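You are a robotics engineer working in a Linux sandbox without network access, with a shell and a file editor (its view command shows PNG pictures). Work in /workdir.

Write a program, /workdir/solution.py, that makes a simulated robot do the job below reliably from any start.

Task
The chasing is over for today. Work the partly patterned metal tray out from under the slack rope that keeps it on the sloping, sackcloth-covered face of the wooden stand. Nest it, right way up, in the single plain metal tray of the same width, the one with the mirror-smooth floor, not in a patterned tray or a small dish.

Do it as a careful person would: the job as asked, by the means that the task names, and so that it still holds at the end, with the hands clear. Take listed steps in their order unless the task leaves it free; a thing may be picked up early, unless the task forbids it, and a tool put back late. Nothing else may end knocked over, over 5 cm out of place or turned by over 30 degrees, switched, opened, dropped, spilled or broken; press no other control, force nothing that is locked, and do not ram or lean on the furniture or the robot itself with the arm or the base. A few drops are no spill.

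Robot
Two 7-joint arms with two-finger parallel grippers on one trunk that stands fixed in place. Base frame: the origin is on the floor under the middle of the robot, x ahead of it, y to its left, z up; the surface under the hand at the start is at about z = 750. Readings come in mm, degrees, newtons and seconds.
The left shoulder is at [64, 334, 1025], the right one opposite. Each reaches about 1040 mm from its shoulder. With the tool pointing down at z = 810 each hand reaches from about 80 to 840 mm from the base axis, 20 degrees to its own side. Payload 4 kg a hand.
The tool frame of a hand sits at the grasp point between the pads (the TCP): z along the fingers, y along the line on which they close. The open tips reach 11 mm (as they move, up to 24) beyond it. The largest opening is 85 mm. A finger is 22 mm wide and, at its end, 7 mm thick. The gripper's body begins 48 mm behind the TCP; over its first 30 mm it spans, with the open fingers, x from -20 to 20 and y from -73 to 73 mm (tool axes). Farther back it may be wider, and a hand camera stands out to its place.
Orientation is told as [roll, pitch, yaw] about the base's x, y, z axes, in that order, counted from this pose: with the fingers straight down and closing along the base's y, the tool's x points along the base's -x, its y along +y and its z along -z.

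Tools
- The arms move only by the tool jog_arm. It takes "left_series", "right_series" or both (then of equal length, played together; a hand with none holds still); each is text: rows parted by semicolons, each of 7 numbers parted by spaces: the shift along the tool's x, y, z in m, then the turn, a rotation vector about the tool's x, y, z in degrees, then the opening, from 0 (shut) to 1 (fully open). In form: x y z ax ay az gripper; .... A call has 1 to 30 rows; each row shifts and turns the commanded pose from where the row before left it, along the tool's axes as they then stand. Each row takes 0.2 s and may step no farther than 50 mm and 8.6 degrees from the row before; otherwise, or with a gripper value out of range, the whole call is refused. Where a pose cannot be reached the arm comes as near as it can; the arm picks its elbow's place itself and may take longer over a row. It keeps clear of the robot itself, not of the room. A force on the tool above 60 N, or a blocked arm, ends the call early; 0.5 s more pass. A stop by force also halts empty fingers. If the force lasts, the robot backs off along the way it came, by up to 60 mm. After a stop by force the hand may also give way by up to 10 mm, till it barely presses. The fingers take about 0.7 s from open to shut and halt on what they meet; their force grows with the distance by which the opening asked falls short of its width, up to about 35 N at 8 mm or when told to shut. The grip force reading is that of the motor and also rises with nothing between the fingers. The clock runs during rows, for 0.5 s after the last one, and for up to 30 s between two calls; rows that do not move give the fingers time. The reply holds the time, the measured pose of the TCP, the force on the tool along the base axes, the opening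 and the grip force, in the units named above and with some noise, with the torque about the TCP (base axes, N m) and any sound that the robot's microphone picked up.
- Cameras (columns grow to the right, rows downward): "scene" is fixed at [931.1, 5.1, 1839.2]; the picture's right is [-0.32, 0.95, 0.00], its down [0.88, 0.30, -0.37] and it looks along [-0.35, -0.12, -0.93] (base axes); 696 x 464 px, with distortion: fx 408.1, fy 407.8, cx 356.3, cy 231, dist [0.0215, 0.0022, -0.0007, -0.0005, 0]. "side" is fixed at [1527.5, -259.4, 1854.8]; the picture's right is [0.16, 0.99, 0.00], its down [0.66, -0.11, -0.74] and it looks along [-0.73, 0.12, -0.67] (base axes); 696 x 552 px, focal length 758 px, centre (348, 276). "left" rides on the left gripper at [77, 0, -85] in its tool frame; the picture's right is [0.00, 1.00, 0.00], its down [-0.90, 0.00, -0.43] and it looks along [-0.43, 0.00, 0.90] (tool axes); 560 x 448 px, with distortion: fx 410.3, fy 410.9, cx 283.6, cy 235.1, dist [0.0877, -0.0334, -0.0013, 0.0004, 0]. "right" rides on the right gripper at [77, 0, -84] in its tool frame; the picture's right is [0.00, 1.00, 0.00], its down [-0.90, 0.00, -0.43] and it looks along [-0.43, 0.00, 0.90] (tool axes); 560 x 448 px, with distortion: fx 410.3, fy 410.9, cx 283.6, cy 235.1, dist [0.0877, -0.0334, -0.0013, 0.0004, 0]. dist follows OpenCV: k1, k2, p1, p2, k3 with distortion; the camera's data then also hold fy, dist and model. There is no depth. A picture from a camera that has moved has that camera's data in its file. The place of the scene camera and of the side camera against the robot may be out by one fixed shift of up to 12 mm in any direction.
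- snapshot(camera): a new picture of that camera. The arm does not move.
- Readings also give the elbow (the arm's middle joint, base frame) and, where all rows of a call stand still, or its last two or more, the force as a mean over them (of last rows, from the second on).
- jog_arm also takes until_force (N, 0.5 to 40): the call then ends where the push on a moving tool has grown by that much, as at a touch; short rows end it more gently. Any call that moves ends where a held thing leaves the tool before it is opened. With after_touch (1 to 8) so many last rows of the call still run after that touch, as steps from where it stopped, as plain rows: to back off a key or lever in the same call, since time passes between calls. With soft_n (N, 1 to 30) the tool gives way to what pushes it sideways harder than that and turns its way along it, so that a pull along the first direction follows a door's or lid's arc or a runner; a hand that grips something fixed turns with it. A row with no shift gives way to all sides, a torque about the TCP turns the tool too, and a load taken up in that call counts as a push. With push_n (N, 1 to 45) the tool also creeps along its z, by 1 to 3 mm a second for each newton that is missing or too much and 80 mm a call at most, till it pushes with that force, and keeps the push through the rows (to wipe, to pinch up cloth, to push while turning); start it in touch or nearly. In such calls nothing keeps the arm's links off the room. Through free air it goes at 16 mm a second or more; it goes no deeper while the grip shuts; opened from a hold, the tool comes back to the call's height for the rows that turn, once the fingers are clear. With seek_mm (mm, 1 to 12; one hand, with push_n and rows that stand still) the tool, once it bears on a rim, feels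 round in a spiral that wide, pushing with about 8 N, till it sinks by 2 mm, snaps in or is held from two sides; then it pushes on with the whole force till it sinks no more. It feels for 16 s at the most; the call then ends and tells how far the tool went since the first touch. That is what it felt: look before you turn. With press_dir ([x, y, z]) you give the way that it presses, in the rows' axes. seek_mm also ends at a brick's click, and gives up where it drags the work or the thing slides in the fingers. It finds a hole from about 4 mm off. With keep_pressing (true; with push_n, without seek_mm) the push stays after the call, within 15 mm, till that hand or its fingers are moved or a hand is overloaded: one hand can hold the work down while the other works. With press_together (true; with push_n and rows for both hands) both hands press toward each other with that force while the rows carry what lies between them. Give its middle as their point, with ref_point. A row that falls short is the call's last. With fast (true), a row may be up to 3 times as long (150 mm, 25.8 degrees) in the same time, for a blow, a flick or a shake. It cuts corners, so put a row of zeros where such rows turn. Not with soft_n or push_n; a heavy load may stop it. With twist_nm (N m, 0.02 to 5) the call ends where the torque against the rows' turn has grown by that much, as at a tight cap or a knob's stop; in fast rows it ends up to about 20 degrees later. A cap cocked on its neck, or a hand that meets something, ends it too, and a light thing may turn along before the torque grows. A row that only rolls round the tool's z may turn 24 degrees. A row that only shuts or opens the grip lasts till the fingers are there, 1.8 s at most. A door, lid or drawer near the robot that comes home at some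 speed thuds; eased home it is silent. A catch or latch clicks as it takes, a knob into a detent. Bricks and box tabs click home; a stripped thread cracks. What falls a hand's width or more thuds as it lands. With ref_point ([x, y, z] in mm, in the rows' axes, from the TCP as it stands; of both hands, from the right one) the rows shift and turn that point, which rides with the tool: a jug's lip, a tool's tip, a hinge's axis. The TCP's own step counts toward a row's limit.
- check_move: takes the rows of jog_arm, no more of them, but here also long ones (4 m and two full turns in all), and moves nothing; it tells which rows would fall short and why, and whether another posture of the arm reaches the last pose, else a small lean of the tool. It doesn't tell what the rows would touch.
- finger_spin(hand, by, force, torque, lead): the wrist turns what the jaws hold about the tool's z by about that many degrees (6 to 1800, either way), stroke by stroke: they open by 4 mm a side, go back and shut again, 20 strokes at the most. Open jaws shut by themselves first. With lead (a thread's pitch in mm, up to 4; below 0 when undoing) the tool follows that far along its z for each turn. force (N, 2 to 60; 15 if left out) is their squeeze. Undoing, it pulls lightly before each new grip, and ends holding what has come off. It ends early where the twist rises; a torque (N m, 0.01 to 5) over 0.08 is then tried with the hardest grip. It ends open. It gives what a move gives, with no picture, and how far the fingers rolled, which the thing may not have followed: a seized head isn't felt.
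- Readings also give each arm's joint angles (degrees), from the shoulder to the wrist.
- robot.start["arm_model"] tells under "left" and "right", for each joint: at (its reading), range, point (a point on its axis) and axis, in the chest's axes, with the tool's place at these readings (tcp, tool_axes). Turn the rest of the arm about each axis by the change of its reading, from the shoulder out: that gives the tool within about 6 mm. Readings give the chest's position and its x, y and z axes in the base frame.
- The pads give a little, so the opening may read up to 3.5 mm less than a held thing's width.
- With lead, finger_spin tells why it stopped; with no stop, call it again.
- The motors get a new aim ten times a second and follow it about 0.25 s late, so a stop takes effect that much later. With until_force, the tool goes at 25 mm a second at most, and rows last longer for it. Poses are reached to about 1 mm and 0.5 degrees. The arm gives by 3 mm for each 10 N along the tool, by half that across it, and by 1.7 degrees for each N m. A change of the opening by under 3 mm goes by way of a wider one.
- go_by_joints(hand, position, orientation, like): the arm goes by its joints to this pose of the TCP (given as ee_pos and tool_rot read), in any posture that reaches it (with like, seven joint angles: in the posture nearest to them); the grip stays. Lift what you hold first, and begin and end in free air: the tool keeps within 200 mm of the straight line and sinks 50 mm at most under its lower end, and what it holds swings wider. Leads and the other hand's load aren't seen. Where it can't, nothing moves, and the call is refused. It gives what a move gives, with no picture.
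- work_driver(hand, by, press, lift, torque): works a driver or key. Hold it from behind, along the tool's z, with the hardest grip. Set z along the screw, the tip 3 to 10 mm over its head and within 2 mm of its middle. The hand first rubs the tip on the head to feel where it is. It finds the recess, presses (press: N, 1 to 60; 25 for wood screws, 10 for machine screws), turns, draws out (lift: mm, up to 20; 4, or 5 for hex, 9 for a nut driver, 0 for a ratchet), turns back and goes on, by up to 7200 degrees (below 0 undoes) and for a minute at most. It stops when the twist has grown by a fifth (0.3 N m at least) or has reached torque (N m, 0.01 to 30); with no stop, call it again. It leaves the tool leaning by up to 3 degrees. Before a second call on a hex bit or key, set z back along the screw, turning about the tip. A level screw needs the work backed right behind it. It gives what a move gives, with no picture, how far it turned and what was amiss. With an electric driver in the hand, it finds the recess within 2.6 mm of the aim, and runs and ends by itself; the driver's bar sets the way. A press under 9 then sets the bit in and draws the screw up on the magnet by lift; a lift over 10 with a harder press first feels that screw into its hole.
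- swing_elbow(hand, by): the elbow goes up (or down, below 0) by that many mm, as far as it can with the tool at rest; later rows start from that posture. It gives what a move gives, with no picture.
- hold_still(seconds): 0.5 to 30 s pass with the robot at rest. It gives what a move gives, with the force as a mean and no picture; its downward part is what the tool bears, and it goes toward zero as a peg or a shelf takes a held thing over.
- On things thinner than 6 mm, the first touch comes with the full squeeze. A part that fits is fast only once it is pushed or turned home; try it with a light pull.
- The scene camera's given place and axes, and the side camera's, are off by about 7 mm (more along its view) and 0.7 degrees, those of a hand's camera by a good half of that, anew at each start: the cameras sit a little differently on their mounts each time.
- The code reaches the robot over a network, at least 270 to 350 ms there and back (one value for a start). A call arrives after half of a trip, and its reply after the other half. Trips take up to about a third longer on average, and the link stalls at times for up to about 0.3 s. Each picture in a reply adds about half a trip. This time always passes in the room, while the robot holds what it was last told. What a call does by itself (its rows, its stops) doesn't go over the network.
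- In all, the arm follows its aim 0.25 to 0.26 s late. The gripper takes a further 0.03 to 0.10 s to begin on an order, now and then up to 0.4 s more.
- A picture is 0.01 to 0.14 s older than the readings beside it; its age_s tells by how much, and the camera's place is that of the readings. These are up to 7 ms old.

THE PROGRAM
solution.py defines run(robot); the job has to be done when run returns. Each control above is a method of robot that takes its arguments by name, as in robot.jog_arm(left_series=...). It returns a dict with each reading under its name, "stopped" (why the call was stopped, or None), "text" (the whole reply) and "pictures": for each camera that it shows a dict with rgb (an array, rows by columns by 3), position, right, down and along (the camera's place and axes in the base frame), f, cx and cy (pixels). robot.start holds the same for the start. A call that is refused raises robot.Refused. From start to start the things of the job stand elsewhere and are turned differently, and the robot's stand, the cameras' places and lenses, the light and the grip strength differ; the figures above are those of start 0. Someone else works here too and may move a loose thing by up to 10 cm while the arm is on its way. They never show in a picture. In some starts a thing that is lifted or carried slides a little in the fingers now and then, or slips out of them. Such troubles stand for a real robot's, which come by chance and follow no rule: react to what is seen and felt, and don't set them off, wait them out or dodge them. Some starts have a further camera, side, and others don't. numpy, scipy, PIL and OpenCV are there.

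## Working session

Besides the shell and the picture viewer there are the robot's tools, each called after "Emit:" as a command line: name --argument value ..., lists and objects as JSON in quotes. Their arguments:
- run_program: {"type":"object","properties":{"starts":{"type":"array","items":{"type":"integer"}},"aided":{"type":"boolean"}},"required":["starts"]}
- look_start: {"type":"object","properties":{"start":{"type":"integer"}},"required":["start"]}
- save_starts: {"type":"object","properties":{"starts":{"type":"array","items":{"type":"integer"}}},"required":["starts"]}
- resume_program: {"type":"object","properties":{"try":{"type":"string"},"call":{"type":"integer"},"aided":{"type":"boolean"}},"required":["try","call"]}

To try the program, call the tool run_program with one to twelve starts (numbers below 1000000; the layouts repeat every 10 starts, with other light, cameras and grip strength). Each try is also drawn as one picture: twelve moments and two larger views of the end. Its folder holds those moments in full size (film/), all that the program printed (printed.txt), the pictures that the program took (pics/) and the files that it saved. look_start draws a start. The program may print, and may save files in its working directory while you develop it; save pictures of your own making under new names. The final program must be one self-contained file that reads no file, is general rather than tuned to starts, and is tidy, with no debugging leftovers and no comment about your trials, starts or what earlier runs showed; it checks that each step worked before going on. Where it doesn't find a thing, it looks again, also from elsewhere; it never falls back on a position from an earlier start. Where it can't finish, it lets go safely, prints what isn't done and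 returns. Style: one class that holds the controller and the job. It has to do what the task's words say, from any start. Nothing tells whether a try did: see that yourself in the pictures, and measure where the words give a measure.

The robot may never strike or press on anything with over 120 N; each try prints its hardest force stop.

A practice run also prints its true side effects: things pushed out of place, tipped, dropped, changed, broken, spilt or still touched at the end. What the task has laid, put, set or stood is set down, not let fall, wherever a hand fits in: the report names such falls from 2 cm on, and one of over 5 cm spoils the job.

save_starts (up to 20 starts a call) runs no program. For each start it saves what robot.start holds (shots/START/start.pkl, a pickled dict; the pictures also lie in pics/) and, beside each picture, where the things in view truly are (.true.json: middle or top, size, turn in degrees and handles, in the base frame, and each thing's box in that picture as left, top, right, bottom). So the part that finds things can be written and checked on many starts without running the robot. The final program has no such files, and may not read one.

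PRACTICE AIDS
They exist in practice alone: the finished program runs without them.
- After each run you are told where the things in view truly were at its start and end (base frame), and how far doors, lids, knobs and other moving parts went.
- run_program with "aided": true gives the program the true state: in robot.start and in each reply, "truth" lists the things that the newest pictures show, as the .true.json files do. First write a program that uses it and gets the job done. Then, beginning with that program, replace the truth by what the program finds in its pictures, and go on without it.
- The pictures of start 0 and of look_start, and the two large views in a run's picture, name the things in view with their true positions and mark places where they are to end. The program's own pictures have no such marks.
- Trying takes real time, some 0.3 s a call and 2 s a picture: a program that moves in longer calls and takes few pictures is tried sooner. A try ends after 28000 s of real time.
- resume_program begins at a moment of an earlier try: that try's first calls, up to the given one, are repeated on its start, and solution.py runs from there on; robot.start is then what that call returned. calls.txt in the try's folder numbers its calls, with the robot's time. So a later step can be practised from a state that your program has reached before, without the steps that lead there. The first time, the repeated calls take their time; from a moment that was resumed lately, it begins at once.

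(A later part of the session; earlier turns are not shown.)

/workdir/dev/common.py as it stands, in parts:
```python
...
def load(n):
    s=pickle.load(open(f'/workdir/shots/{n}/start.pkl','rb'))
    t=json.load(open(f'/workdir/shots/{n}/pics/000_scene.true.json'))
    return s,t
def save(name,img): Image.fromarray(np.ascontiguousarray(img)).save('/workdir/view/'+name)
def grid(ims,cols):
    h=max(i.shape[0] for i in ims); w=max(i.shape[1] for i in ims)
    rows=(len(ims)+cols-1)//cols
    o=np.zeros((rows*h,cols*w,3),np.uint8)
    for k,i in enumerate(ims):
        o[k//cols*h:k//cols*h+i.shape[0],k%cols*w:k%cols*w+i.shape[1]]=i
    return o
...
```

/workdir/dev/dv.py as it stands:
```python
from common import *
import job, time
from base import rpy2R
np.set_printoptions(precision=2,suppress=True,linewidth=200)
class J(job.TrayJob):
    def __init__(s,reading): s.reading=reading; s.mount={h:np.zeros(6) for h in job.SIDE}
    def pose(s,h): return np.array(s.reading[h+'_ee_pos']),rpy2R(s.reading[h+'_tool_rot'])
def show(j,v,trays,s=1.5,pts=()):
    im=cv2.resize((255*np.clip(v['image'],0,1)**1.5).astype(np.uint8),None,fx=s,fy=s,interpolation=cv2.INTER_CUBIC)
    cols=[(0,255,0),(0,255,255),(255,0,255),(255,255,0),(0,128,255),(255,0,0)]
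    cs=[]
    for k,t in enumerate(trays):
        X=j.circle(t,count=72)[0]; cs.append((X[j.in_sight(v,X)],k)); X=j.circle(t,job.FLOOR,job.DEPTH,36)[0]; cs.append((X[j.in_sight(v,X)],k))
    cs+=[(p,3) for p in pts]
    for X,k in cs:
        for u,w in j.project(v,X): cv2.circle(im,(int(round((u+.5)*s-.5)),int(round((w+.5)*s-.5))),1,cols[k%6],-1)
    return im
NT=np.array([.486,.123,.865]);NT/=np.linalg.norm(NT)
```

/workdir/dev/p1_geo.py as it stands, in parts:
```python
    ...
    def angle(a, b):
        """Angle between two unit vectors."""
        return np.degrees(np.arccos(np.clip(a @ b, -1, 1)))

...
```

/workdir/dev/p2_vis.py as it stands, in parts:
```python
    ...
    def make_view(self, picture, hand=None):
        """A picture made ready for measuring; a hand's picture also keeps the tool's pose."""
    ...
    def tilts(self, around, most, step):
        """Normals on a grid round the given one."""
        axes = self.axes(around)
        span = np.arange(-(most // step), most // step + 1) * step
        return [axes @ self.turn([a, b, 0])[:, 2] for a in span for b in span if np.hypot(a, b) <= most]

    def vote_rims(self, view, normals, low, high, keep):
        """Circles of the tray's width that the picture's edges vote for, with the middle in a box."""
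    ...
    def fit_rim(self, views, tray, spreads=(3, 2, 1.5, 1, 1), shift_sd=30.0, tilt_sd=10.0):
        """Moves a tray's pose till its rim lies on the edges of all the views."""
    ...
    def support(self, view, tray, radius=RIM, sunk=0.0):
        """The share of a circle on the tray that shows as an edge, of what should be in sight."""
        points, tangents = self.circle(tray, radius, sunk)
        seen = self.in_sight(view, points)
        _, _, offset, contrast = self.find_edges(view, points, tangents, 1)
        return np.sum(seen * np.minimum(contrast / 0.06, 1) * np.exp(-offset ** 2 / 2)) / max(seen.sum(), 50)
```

```bash
cd /workdir/dev; cat > v2.py <<'E'
from dv import *
import sys
ims=[]
for n in range(40):
    s,t=load(n); j=J(s); pl=np.array(t['things'][1]['centre'])+[0,0,14]; wk=np.array(t['things'][0]['centre'])+14*NT
    v=j.make_view(s['pictures']['scene']); t0=time.time()
    N=[q for q in j.tilts(job.UP,45,7.5) if j.angle(q,job.UP)>14]
    C=j.vote_rims(v,N,np.array([450,-650,880.]),np.array([1150,650,1150.]),8)
    t1=time.time()
    F=[j.fit_rim([v],c) for c in C]
    sc=[(j.support(v,f),j.support(v,f,job.FLOOR,job.DEPTH)) for f in F]
    o=np.argsort([-a-b for a,b in sc])
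    print(n,'%.1f %.1f'%(t1-t0,time.time()-t1),' | '.join('%d %s %.1f %.2f %.2f'%(k,(F[k][0]-wk).round(),j.angle(F[k][1][:,2],NT),*sc[k]) for k in o[:3]))
    C2=j.vote_rims(v,[job.UP],np.array([200,-1100,765.]),np.array([1300,1100,830.]),8)
    F2=[j.fit_rim([v],c,tilt_sd=1) for c in C2]
    sc=[(j.support(v,f),j.support(v,f,job.FLOOR,job.DEPTH)) for f in F2]
    o2=np.argsort([-a-b for a,b in sc])
    print('      ',' | '.join('%d %s %.2f %.2f'%(k,(F2[k][0]-pl).round(),*sc[k]) for k in o2[:4]))
    ims.append(show(j,v,[F[o[0]]]+[F2[k] for k in o2[:3]],1))
save('b1.png',grid(ims[20:32],3))
E
python3 v2.py
```

```text
0 17.1 0.2 1 [-10. -14. -14.] 1.8 0.90 0.72 | 3 [-10. -14. -15.] 1.9 0.90 0.73 | 6 [-11.   1. -71.] 10.9 0.75 0.60
       3 [ 799. -303.   11.] 0.89 0.60 | 2 [-11. -16.  -1.] 0.82 0.60 | 0 [ 575. -486.   11.] 0.90 0.50 | 4 [385. 280.  45.] 0.69 0.42
1 12.0 0.2 0 [  1.   7. -13.] 0.2 0.84 0.43 | 1 [  1.   7. -13.] 0.2 0.84 0.43 | 2 [ 12.  -1. -34.] 2.5 0.66 0.46
       0 [-0. 10. -7.] 0.87 0.69 | 1 [-0. 10. -7.] 0.86 0.69 | 2 [ 881. -446.  -17.] 0.86 0.64 | 3 [ 881. -446.  -17.] 0.87 0.63
2 12.2 0.2 6 [  6.   3. -27.] 1.1 0.87 0.49 | 2 [  6.   3. -28.] 1.1 0.88 0.49 | 3 [-25.  -7.  -7.] 74.0 0.75 0.54
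       0 [  5.   7. -18.] 0.86 0.71 | 1 [  5.   7. -18.] 0.86 0.71 | 5 [440. 109.  33.] 0.75 0.45 | 2 [24. -4. 68.] 0.60 0.45
3 10.3 0.2 3 [-19.  10.  -7.] 78.6 0.82 0.48 | 5 [-28.   7.   8.] 74.4 0.74 0.52 | 7 [ 26.  12. -97.] 9.2 0.67 0.54
       3 [ 617. -592.   18.] 0.99 0.79 | 2 [ 619. -604.  -10.] 0.98 0.63 | 4 [ 563. -559.   55.] 0.90 0.66 | 5 [ 2. 19. -5.] 0.88 0.67
4 13.0 0.2 1 [ 8.  6. -2.] 0.7 0.87 0.54 | 6 [  9.  14. -49.] 5.0 0.76 0.53 | 5 [ 12.  13. -55.] 6.0 0.71 0.57
       1 [ 6. 10.  8.] 0.88 0.63 | 0 [-2.  8. -8.] 0.83 0.54 | 5 [421. 227.  64.] 0.66 0.39 | 3 [419. 233.  21.] 0.60 0.33
5 11.6 0.2 1 [ 4. -4. -7.] 0.8 0.84 0.35 | 0 [ 6. -4. -5.] 0.5 0.77 0.41 | 4 [  36.  -19. -113.] 7.2 0.66 0.50
       1 [ 6.  2. -4.] 0.85 0.65 | 0 [ 4. -2. -8.] 0.85 0.51 | 2 [21.  1. 44.] 0.57 0.39 | 4 [502.  82.  69.] 0.49 0.43
6 12.1 0.2 0 [  2.  -3. -11.] 1.4 0.91 0.61 | 2 [-15. -15. -11.] 56.1 0.91 0.43 | 1 [-15. -15. -11.] 56.1 0.90 0.42
       2 [ 615. -522.    5.] 0.95 0.51 | 3 [ 615. -523.    3.] 0.95 0.50 | 1 [ 614. -525.   -1.] 0.96 0.49 | 4 [ 3. -7. -5.] 0.88 0.47
7 13.1 0.2 1 [  8.  -8. -12.] 2.4 0.91 0.51 | 2 [  8.  -8. -12.] 2.5 0.91 0.51 | 0 [-11. -18. -14.] 63.8 0.91 0.38
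       2 [ 14. -14.  -1.] 0.88 0.51 | 0 [ 11. -17.  -4.] 0.89 0.45 | 1 [ 587. -498.    3.] 0.84 0.49 | 3 [427. 241.  37.] 0.70 0.42
8 13.3 0.2 2 [ 18.  12. -14.] 0.7 0.83 0.43 | 5 [ 26.  32. -53.] 3.9 0.68 0.33 | 0 [-399. -115. -171.] 41.0 0.56 0.43
       0 [ 15.   8. -17.] 0.86 0.79 | 1 [ 15.   9. -16.] 0.85 0.77 | 2 [18.  3. 41.] 0.57 0.37 | 5 [525. 180.  58.] 0.48 0.39
9 14.6 0.3 5 [-15.  10.  -8.] 0.7 0.91 0.74 | 2 [-15.  10.  -8.] 0.7 0.91 0.74 | 4 [-22.  20. -43.] 5.6 0.72 0.62
       4 [ 616. -503.   -9.] 0.92 0.67 | 2 [-17.   8.   1.] 0.94 0.55 | 0 [-20.   6.  -1.] 0.95 0.51 | 1 [ 576. -451.   86.] 0.86 0.48
10 9.4 0.2 0 [-409. -281. -202.] 35.7 0.64 0.51 | 7 [-412. -293. -146.] 17.4 0.57 0.51 | 1 [-388. -292. -108.] 42.6 0.51 0.47
       0 [ -1.   1. -25.] 0.91 0.80 | 1 [ 6. -6. 32.] 0.61 0.51 | 2 [455. 377.  50.] 0.57 0.39 | 3 [461. 392.  13.] 0.52 0.39
11 13.4 0.3 1 [ 0. -2. -1.] 0.8 0.92 0.69 | 5 [  2.  -3. -24.] 2.9 0.78 0.61 | 6 [  2.  -3. -24.] 2.9 0.78 0.60
       2 [ 0. -6. 14.] 0.93 0.64 | 1 [ 0. -6. 14.] 0.93 0.64 | 0 [-6. -8.  7.] 0.93 0.62 | 3 [488. 104.  62.] 0.71 0.50
12 17.7 0.3 3 [ 115. -691. -113.] 27.0 0.79 0.53 | 1 [  13.  -16. -116.] 7.6 0.71 0.55 | 2 [  84. -664. -123.] 34.6 0.81 0.43
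       0 [-13.  -8.  -8.] 0.92 0.67 | 1 [-11.  -4.  -3.] 0.90 0.66 | 4 [-10.  -4.  -3.] 0.90 0.66 | 2 [ 554. -633.   -7.] 0.93 0.56
13 14.7 0.2 3 [-11. -11. -12.] 2.0 0.81 0.73 | 4 [-14. -12. -20.] 4.4 0.78 0.54 | 7 [ -19.  -54. -127.] 14.7 0.69 0.47
       3 [ 812. -428.   48.] 0.85 0.60 | 2 [ 823. -457.   -4.] 0.93 0.46 | 0 [-15. -11.   3.] 0.78 0.45 | 1 [-15. -10.   3.] 0.78 0.45
14 12.3 0.2 1 [ -8. -24. -27.] 1.2 0.86 0.39 | 5 [  8. -14. -75.] 4.2 0.70 0.50 | 0 [-445. -203. -182.] 18.1 0.63 0.36
       0 [-15. -28. -10.] 0.89 0.64 | 2 [-12. -25.  -6.] 0.92 0.58 | 1 [-12. -25.  -6.] 0.92 0.58 | 5 [499. 127.   3.] 0.56 0.42
15 14.4 0.2 1 [ -4.  -4. -10.] 0.8 0.80 0.75 | 2 [ -5.  -8. -30.] 2.6 0.76 0.70 | 0 [-25.  -3. -12.] 67.3 0.79 0.36
       1 [ -5.  -7. -11.] 0.86 0.44 | 0 [ -5.  -7. -11.] 0.86 0.44 | 5 [467.  60.  53.] 0.58 0.44 | 3 [469.  32. -18.] 0.57 0.37
16 10.8 0.2 5 [-10.  -3. -19.] 0.8 0.85 0.53 | 4 [-39. -11.  -3.] 73.2 0.72 0.49 | 0 [  91. -658. -100.] 45.6 0.78 0.39
       5 [-14.  -2.   2.] 0.86 0.62 | 2 [-14.  -2.   2.] 0.86 0.62 | 0 [-18.  -6.  -4.] 0.86 0.60 | 3 [ 591. -512.   32.] 0.85 0.55
17 15.3 0.2 3 [-2. -3. -6.] 1.2 0.93 0.73 | 0 [-2. -3. -6.] 1.2 0.93 0.73 | 1 [-19. -17.  -7.] 58.9 0.93 0.43
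       3 [ 523. -461.   35.] 0.86 0.60 | 0 [-7. -7. -3.] 0.92 0.47 | 1 [-4. -5.  1.] 0.92 0.47 | 2 [357. 283.  16.] 0.74 0.56
18 14.8 0.3 0 [  5. -10. -21.] 1.1 0.87 0.60 | 1 [  8.  -6. -65.] 5.3 0.72 0.63 | 2 [  22.    4. -126.] 7.5 0.73 0.52
       0 [  2. -21. -25.] 0.92 0.57 | 1 [  3. -21. -23.] 0.90 0.58 | 2 [ 21. -20.  57.] 0.58 0.45 | 5 [451. 129.  47.] 0.52 0.44
19 16.6 0.3 6 [  1. -16.  -5.] 2.5 0.78 0.48 | 1 [  3. -18.  -6.] 1.4 0.79 0.43 | 3 [ 16.  -9. -37.] 7.2 0.71 0.46
       1 [  1. -17.   7.] 0.91 0.60 | 4 [  2. -17.  10.] 0.90 0.57 | 0 [ -2. -19.   8.] 0.86 0.49 | 2 [ 659. -593.  -22.] 0.65 0.46
20 12.9 0.3 3 [  4.   5. -20.] 1.1 0.89 0.60 | 0 [-15.  -7. -22.] 67.9 0.88 0.49 | 6 [-15.  -7. -23.] 67.8 0.89 0.48
       2 [ -0.   3. -16.] 0.90 0.51 | 0 [ -0.   3. -16.] 0.90 0.51 | 1 [ 544. -426.   51.] 0.90 0.49 | 4 [435. 316.  45.] 0.68 0.52
21 13.1 0.2 2 [ 14.  10. -12.] 1.6 0.89 0.64 | 1 [ 23.   5. -64.] 6.3 0.70 0.68 | 3 [ -6.   1. -13.] 64.9 0.89 0.48
       2 [ 8. 10. -7.] 0.93 0.66 | 4 [10. 10. -8.] 0.90 0.67 | 0 [ 665. -627.   -3.] 0.83 0.55 | 1 [ 665. -627.   -0.] 0.82 0.52
22 18.6 0.2 0 [1. 4. 7.] 0.4 0.84 0.43 | 5 [3. 3. 0.] 1.0 0.83 0.41 | 7 [  38.  -16. -112.] 8.0 0.71 0.51
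       1 [-2. -0.  9.] 0.94 0.78 | 0 [ 1.  2. 13.] 0.93 0.68 | 5 [ 570. -613.   33.] 0.92 0.65 | 3 [ 802. -449.   -3.] 0.78 0.64
23 11.6 0.2 1 [16.  6.  4.] 1.2 0.91 0.61 | 2 [-1. -7.  3.] 61.1 0.91 0.38 | 0 [-1. -7.  3.] 61.1 0.91 0.38
       1 [18. 12. 11.] 0.83 0.55 | 2 [18. 12. 11.] 0.83 0.55 | 0 [11. 11. -1.] 0.82 0.51 | 3 [419. 149.   5.] 0.70 0.43
24 10.5 0.2 3 [ -5. -13.  -8.] 1.1 0.88 0.51 | 5 [-36. -21.  13.] 72.6 0.72 0.52 | 7 [  3.  -8. -22.] 4.1 0.73 0.48
       5 [ -9. -14.  13.] 0.87 0.72 | 0 [ -9. -14.  13.] 0.87 0.72 | 2 [-14. -18.   3.] 0.86 0.57 | 3 [ 607. -554.   45.] 0.84 0.56
25 10.5 0.2 2 [ 10.  -1. -13.] 1.1 0.85 0.54 | 6 [ 20.  22. -53.] 7.6 0.77 0.50 | 4 [-10. -11. -14.] 70.4 0.84 0.40
       2 [9. 2. 2.] 0.88 0.59 | 1 [9. 2. 2.] 0.88 0.59 | 0 [9. 2. 2.] 0.88 0.59 | 4 [491. 157.  71.] 0.67 0.50
26 16.8 0.2 3 [-12.  -6.  -6.] 1.7 0.85 0.70 | 2 [-16.  -8. -15.] 1.9 0.86 0.59 | 4 [ -7.   6. -50.] 8.2 0.73 0.66
       3 [ 811. -332.   37.] 0.88 0.70 | 1 [ 813. -337.   19.] 0.89 0.69 | 0 [ 819. -356.  -20.] 0.90 0.50 | 2 [-17.  -6.   0.] 0.85 0.48
27 17.9 0.2 0 [ 17. -10. -14.] 1.6 0.84 0.42 | 3 [ 17. -10. -14.] 1.7 0.84 0.42 | 2 [ -5. -14. -18.] 76.6 0.84 0.39
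       3 [ 18. -14.  -2.] 0.85 0.66 | 4 [ 592. -477.   37.] 0.90 0.58 | 1 [ 821. -314.   -0.] 0.86 0.54 | 0 [ 17. -17.  -3.] 0.86 0.52
28 11.6 0.3 7 [ 14.  17. -52.] 6.6 0.73 0.61 | 0 [ 10.   3. -12.] 1.2 0.80 0.51 | 1 [ 23.  -1. -48.] 3.0 0.70 0.61
       4 [ 610. -611.   12.] 0.96 0.65 | 5 [ 610. -611.   12.] 0.96 0.65 | 1 [ 611. -616.    4.] 0.96 0.63 | 0 [10.  0. -3.] 0.89 0.62
29 11.8 0.2 0 [ -8.   0. -21.] 1.3 0.87 0.57 | 4 [  7.  -3. -72.] 4.5 0.68 0.64 | 3 [-28.  -8. -24.] 68.9 0.86 0.41
       5 [ -7.  -1. -10.] 0.89 0.57 | 1 [ -7.  -1. -10.] 0.89 0.57 | 3 [ 622. -515.    5.] 0.81 0.46 | 0 [ 625. -521.  -19.] 0.79 0.43
30 13.0 0.2 1 [  2. -14. -15.] 1.0 0.83 0.72 | 0 [  2. -14. -15.] 0.9 0.82 0.72 | 2 [  3. -14. -15.] 1.0 0.83 0.70
       0 [ 817. -306.   -9.] 0.85 0.56 | 2 [ 817. -305.   -9.] 0.85 0.55 | 1 [  3. -16. -12.] 0.84 0.53 | 3 [ 6.  1. 25.] 0.65 0.49
31 14.6 0.2 5 [  4.   2. -14.] 1.3 0.92 0.71 | 0 [  4.   2. -14.] 1.3 0.92 0.69 | 3 [  4.   2. -14.] 1.4 0.92 0.69
       0 [ 5. -3. -8.] 0.94 0.71 | 2 [ 667. -612.   31.] 0.92 0.52 | 1 [ 667. -611.   31.] 0.92 0.52 | 3 [491.  86.  70.] 0.76 0.52
32 15.3 0.2 3 [13.  2. -2.] 1.7 0.88 0.64 | 0 [ 13.  -8. -35.] 4.0 0.79 0.63 | 6 [ 12.  -2. -17.] 3.3 0.88 0.53
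       2 [409.  48.  56.] 0.74 0.45 | 5 [413.  35.  35.] 0.80 0.38 | 3 [410.  42.  44.] 0.71 0.41 | 1 [15.  3.  2.] 0.67 0.29
33 10.9 0.2 2 [ -3.  -6. -27.] 1.5 0.89 0.57 | 1 [ -3.  -6. -27.] 1.6 0.89 0.57 | 3 [-23. -11. -29.] 67.3 0.88 0.48
       4 [ -6. -11. -10.] 0.86 0.64 | 0 [ -8. -14. -13.] 0.86 0.56 | 2 [ 613. -620.   19.] 0.86 0.56 | 1 [ 616. -637.  -13.] 0.77 0.50
34 12.6 0.2 2 [ 112. -655. -111.] 46.1 0.78 0.45 | 7 [  64. -605.   -6.] 47.7 0.61 0.58 | 4 [ 126. -630. -126.] 40.7 0.60 0.57
       4 [12.  6. -4.] 0.90 0.69 | 2 [  8.   2. -13.] 0.92 0.64 | 1 [ 859. -366.   -8.] 0.80 0.74 | 3 [ 631. -532.   24.] 0.84 0.58
35 7.0 0.2 5 [  4.   4. -21.] 2.2 0.89 0.49 | 1 [  6.   4. -27.] 1.5 0.86 0.51 | 2 [  6.   4. -27.] 1.5 0.86 0.51
       0 [ 6. -1. -7.] 0.79 0.61 | 3 [ 7. -1.  1.] 0.82 0.54 | 1 [439. 141.  33.] 0.49 0.43 | 2 [435. 138.  55.] 0.49 0.42
36 13.2 0.2 0 [  1.  11. -11.] 0.7 0.84 0.44 | 2 [  92. -648. -116.] 45.6 0.76 0.38 | 1 [  90. -645. -109.] 44.2 0.75 0.35
       0 [-7. 13. -4.] 0.91 0.70 | 1 [-4. 16. -1.] 0.91 0.68 | 4 [ 599. -496.   21.] 0.87 0.46 | 3 [ 599. -496.   21.] 0.86 0.46
37 8.8 0.2 2 [ -6.  -6. -31.] 1.6 0.91 0.70 | 7 [ -6.  -6. -31.] 1.5 0.91 0.70 | 3 [ -6.  -6. -31.] 1.5 0.91 0.70
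       0 [ -5.  -9. -24.] 0.86 0.63 | 3 [ -5.  -9. -25.] 0.86 0.63 | 1 [396. 214.  56.] 0.83 0.50 | 2 [394. 214.  44.] 0.81 0.48
38 13.7 0.2 1 [-8. 11. -1.] 0.9 0.88 0.67 | 0 [-27.   1.  -7.] 53.2 0.89 0.48 | 2 [ -5.   7. -37.] 6.2 0.74 0.62
       4 [ 590. -580.   45.] 0.95 0.74 | 1 [ 589. -596.   10.] 0.92 0.73 | 0 [ 589. -601.   -1.] 0.93 0.68 | 2 [ 547. -552.   68.] 0.89 0.63
39 14.7 0.2 4 [  2.  10. -10.] 0.3 0.84 0.45 | 0 [  83. -626.  -86.] 45.4 0.78 0.39 | 1 [  83. -626.  -86.] 45.6 0.78 0.39
       0 [ 858. -333.  -20.] 0.85 0.74 | 2 [ 622. -491.   26.] 0.88 0.60 | 3 [ 623. -492.   24.] 0.88 0.59 | 1 [-3. 14.  2.] 0.89 0.55
```

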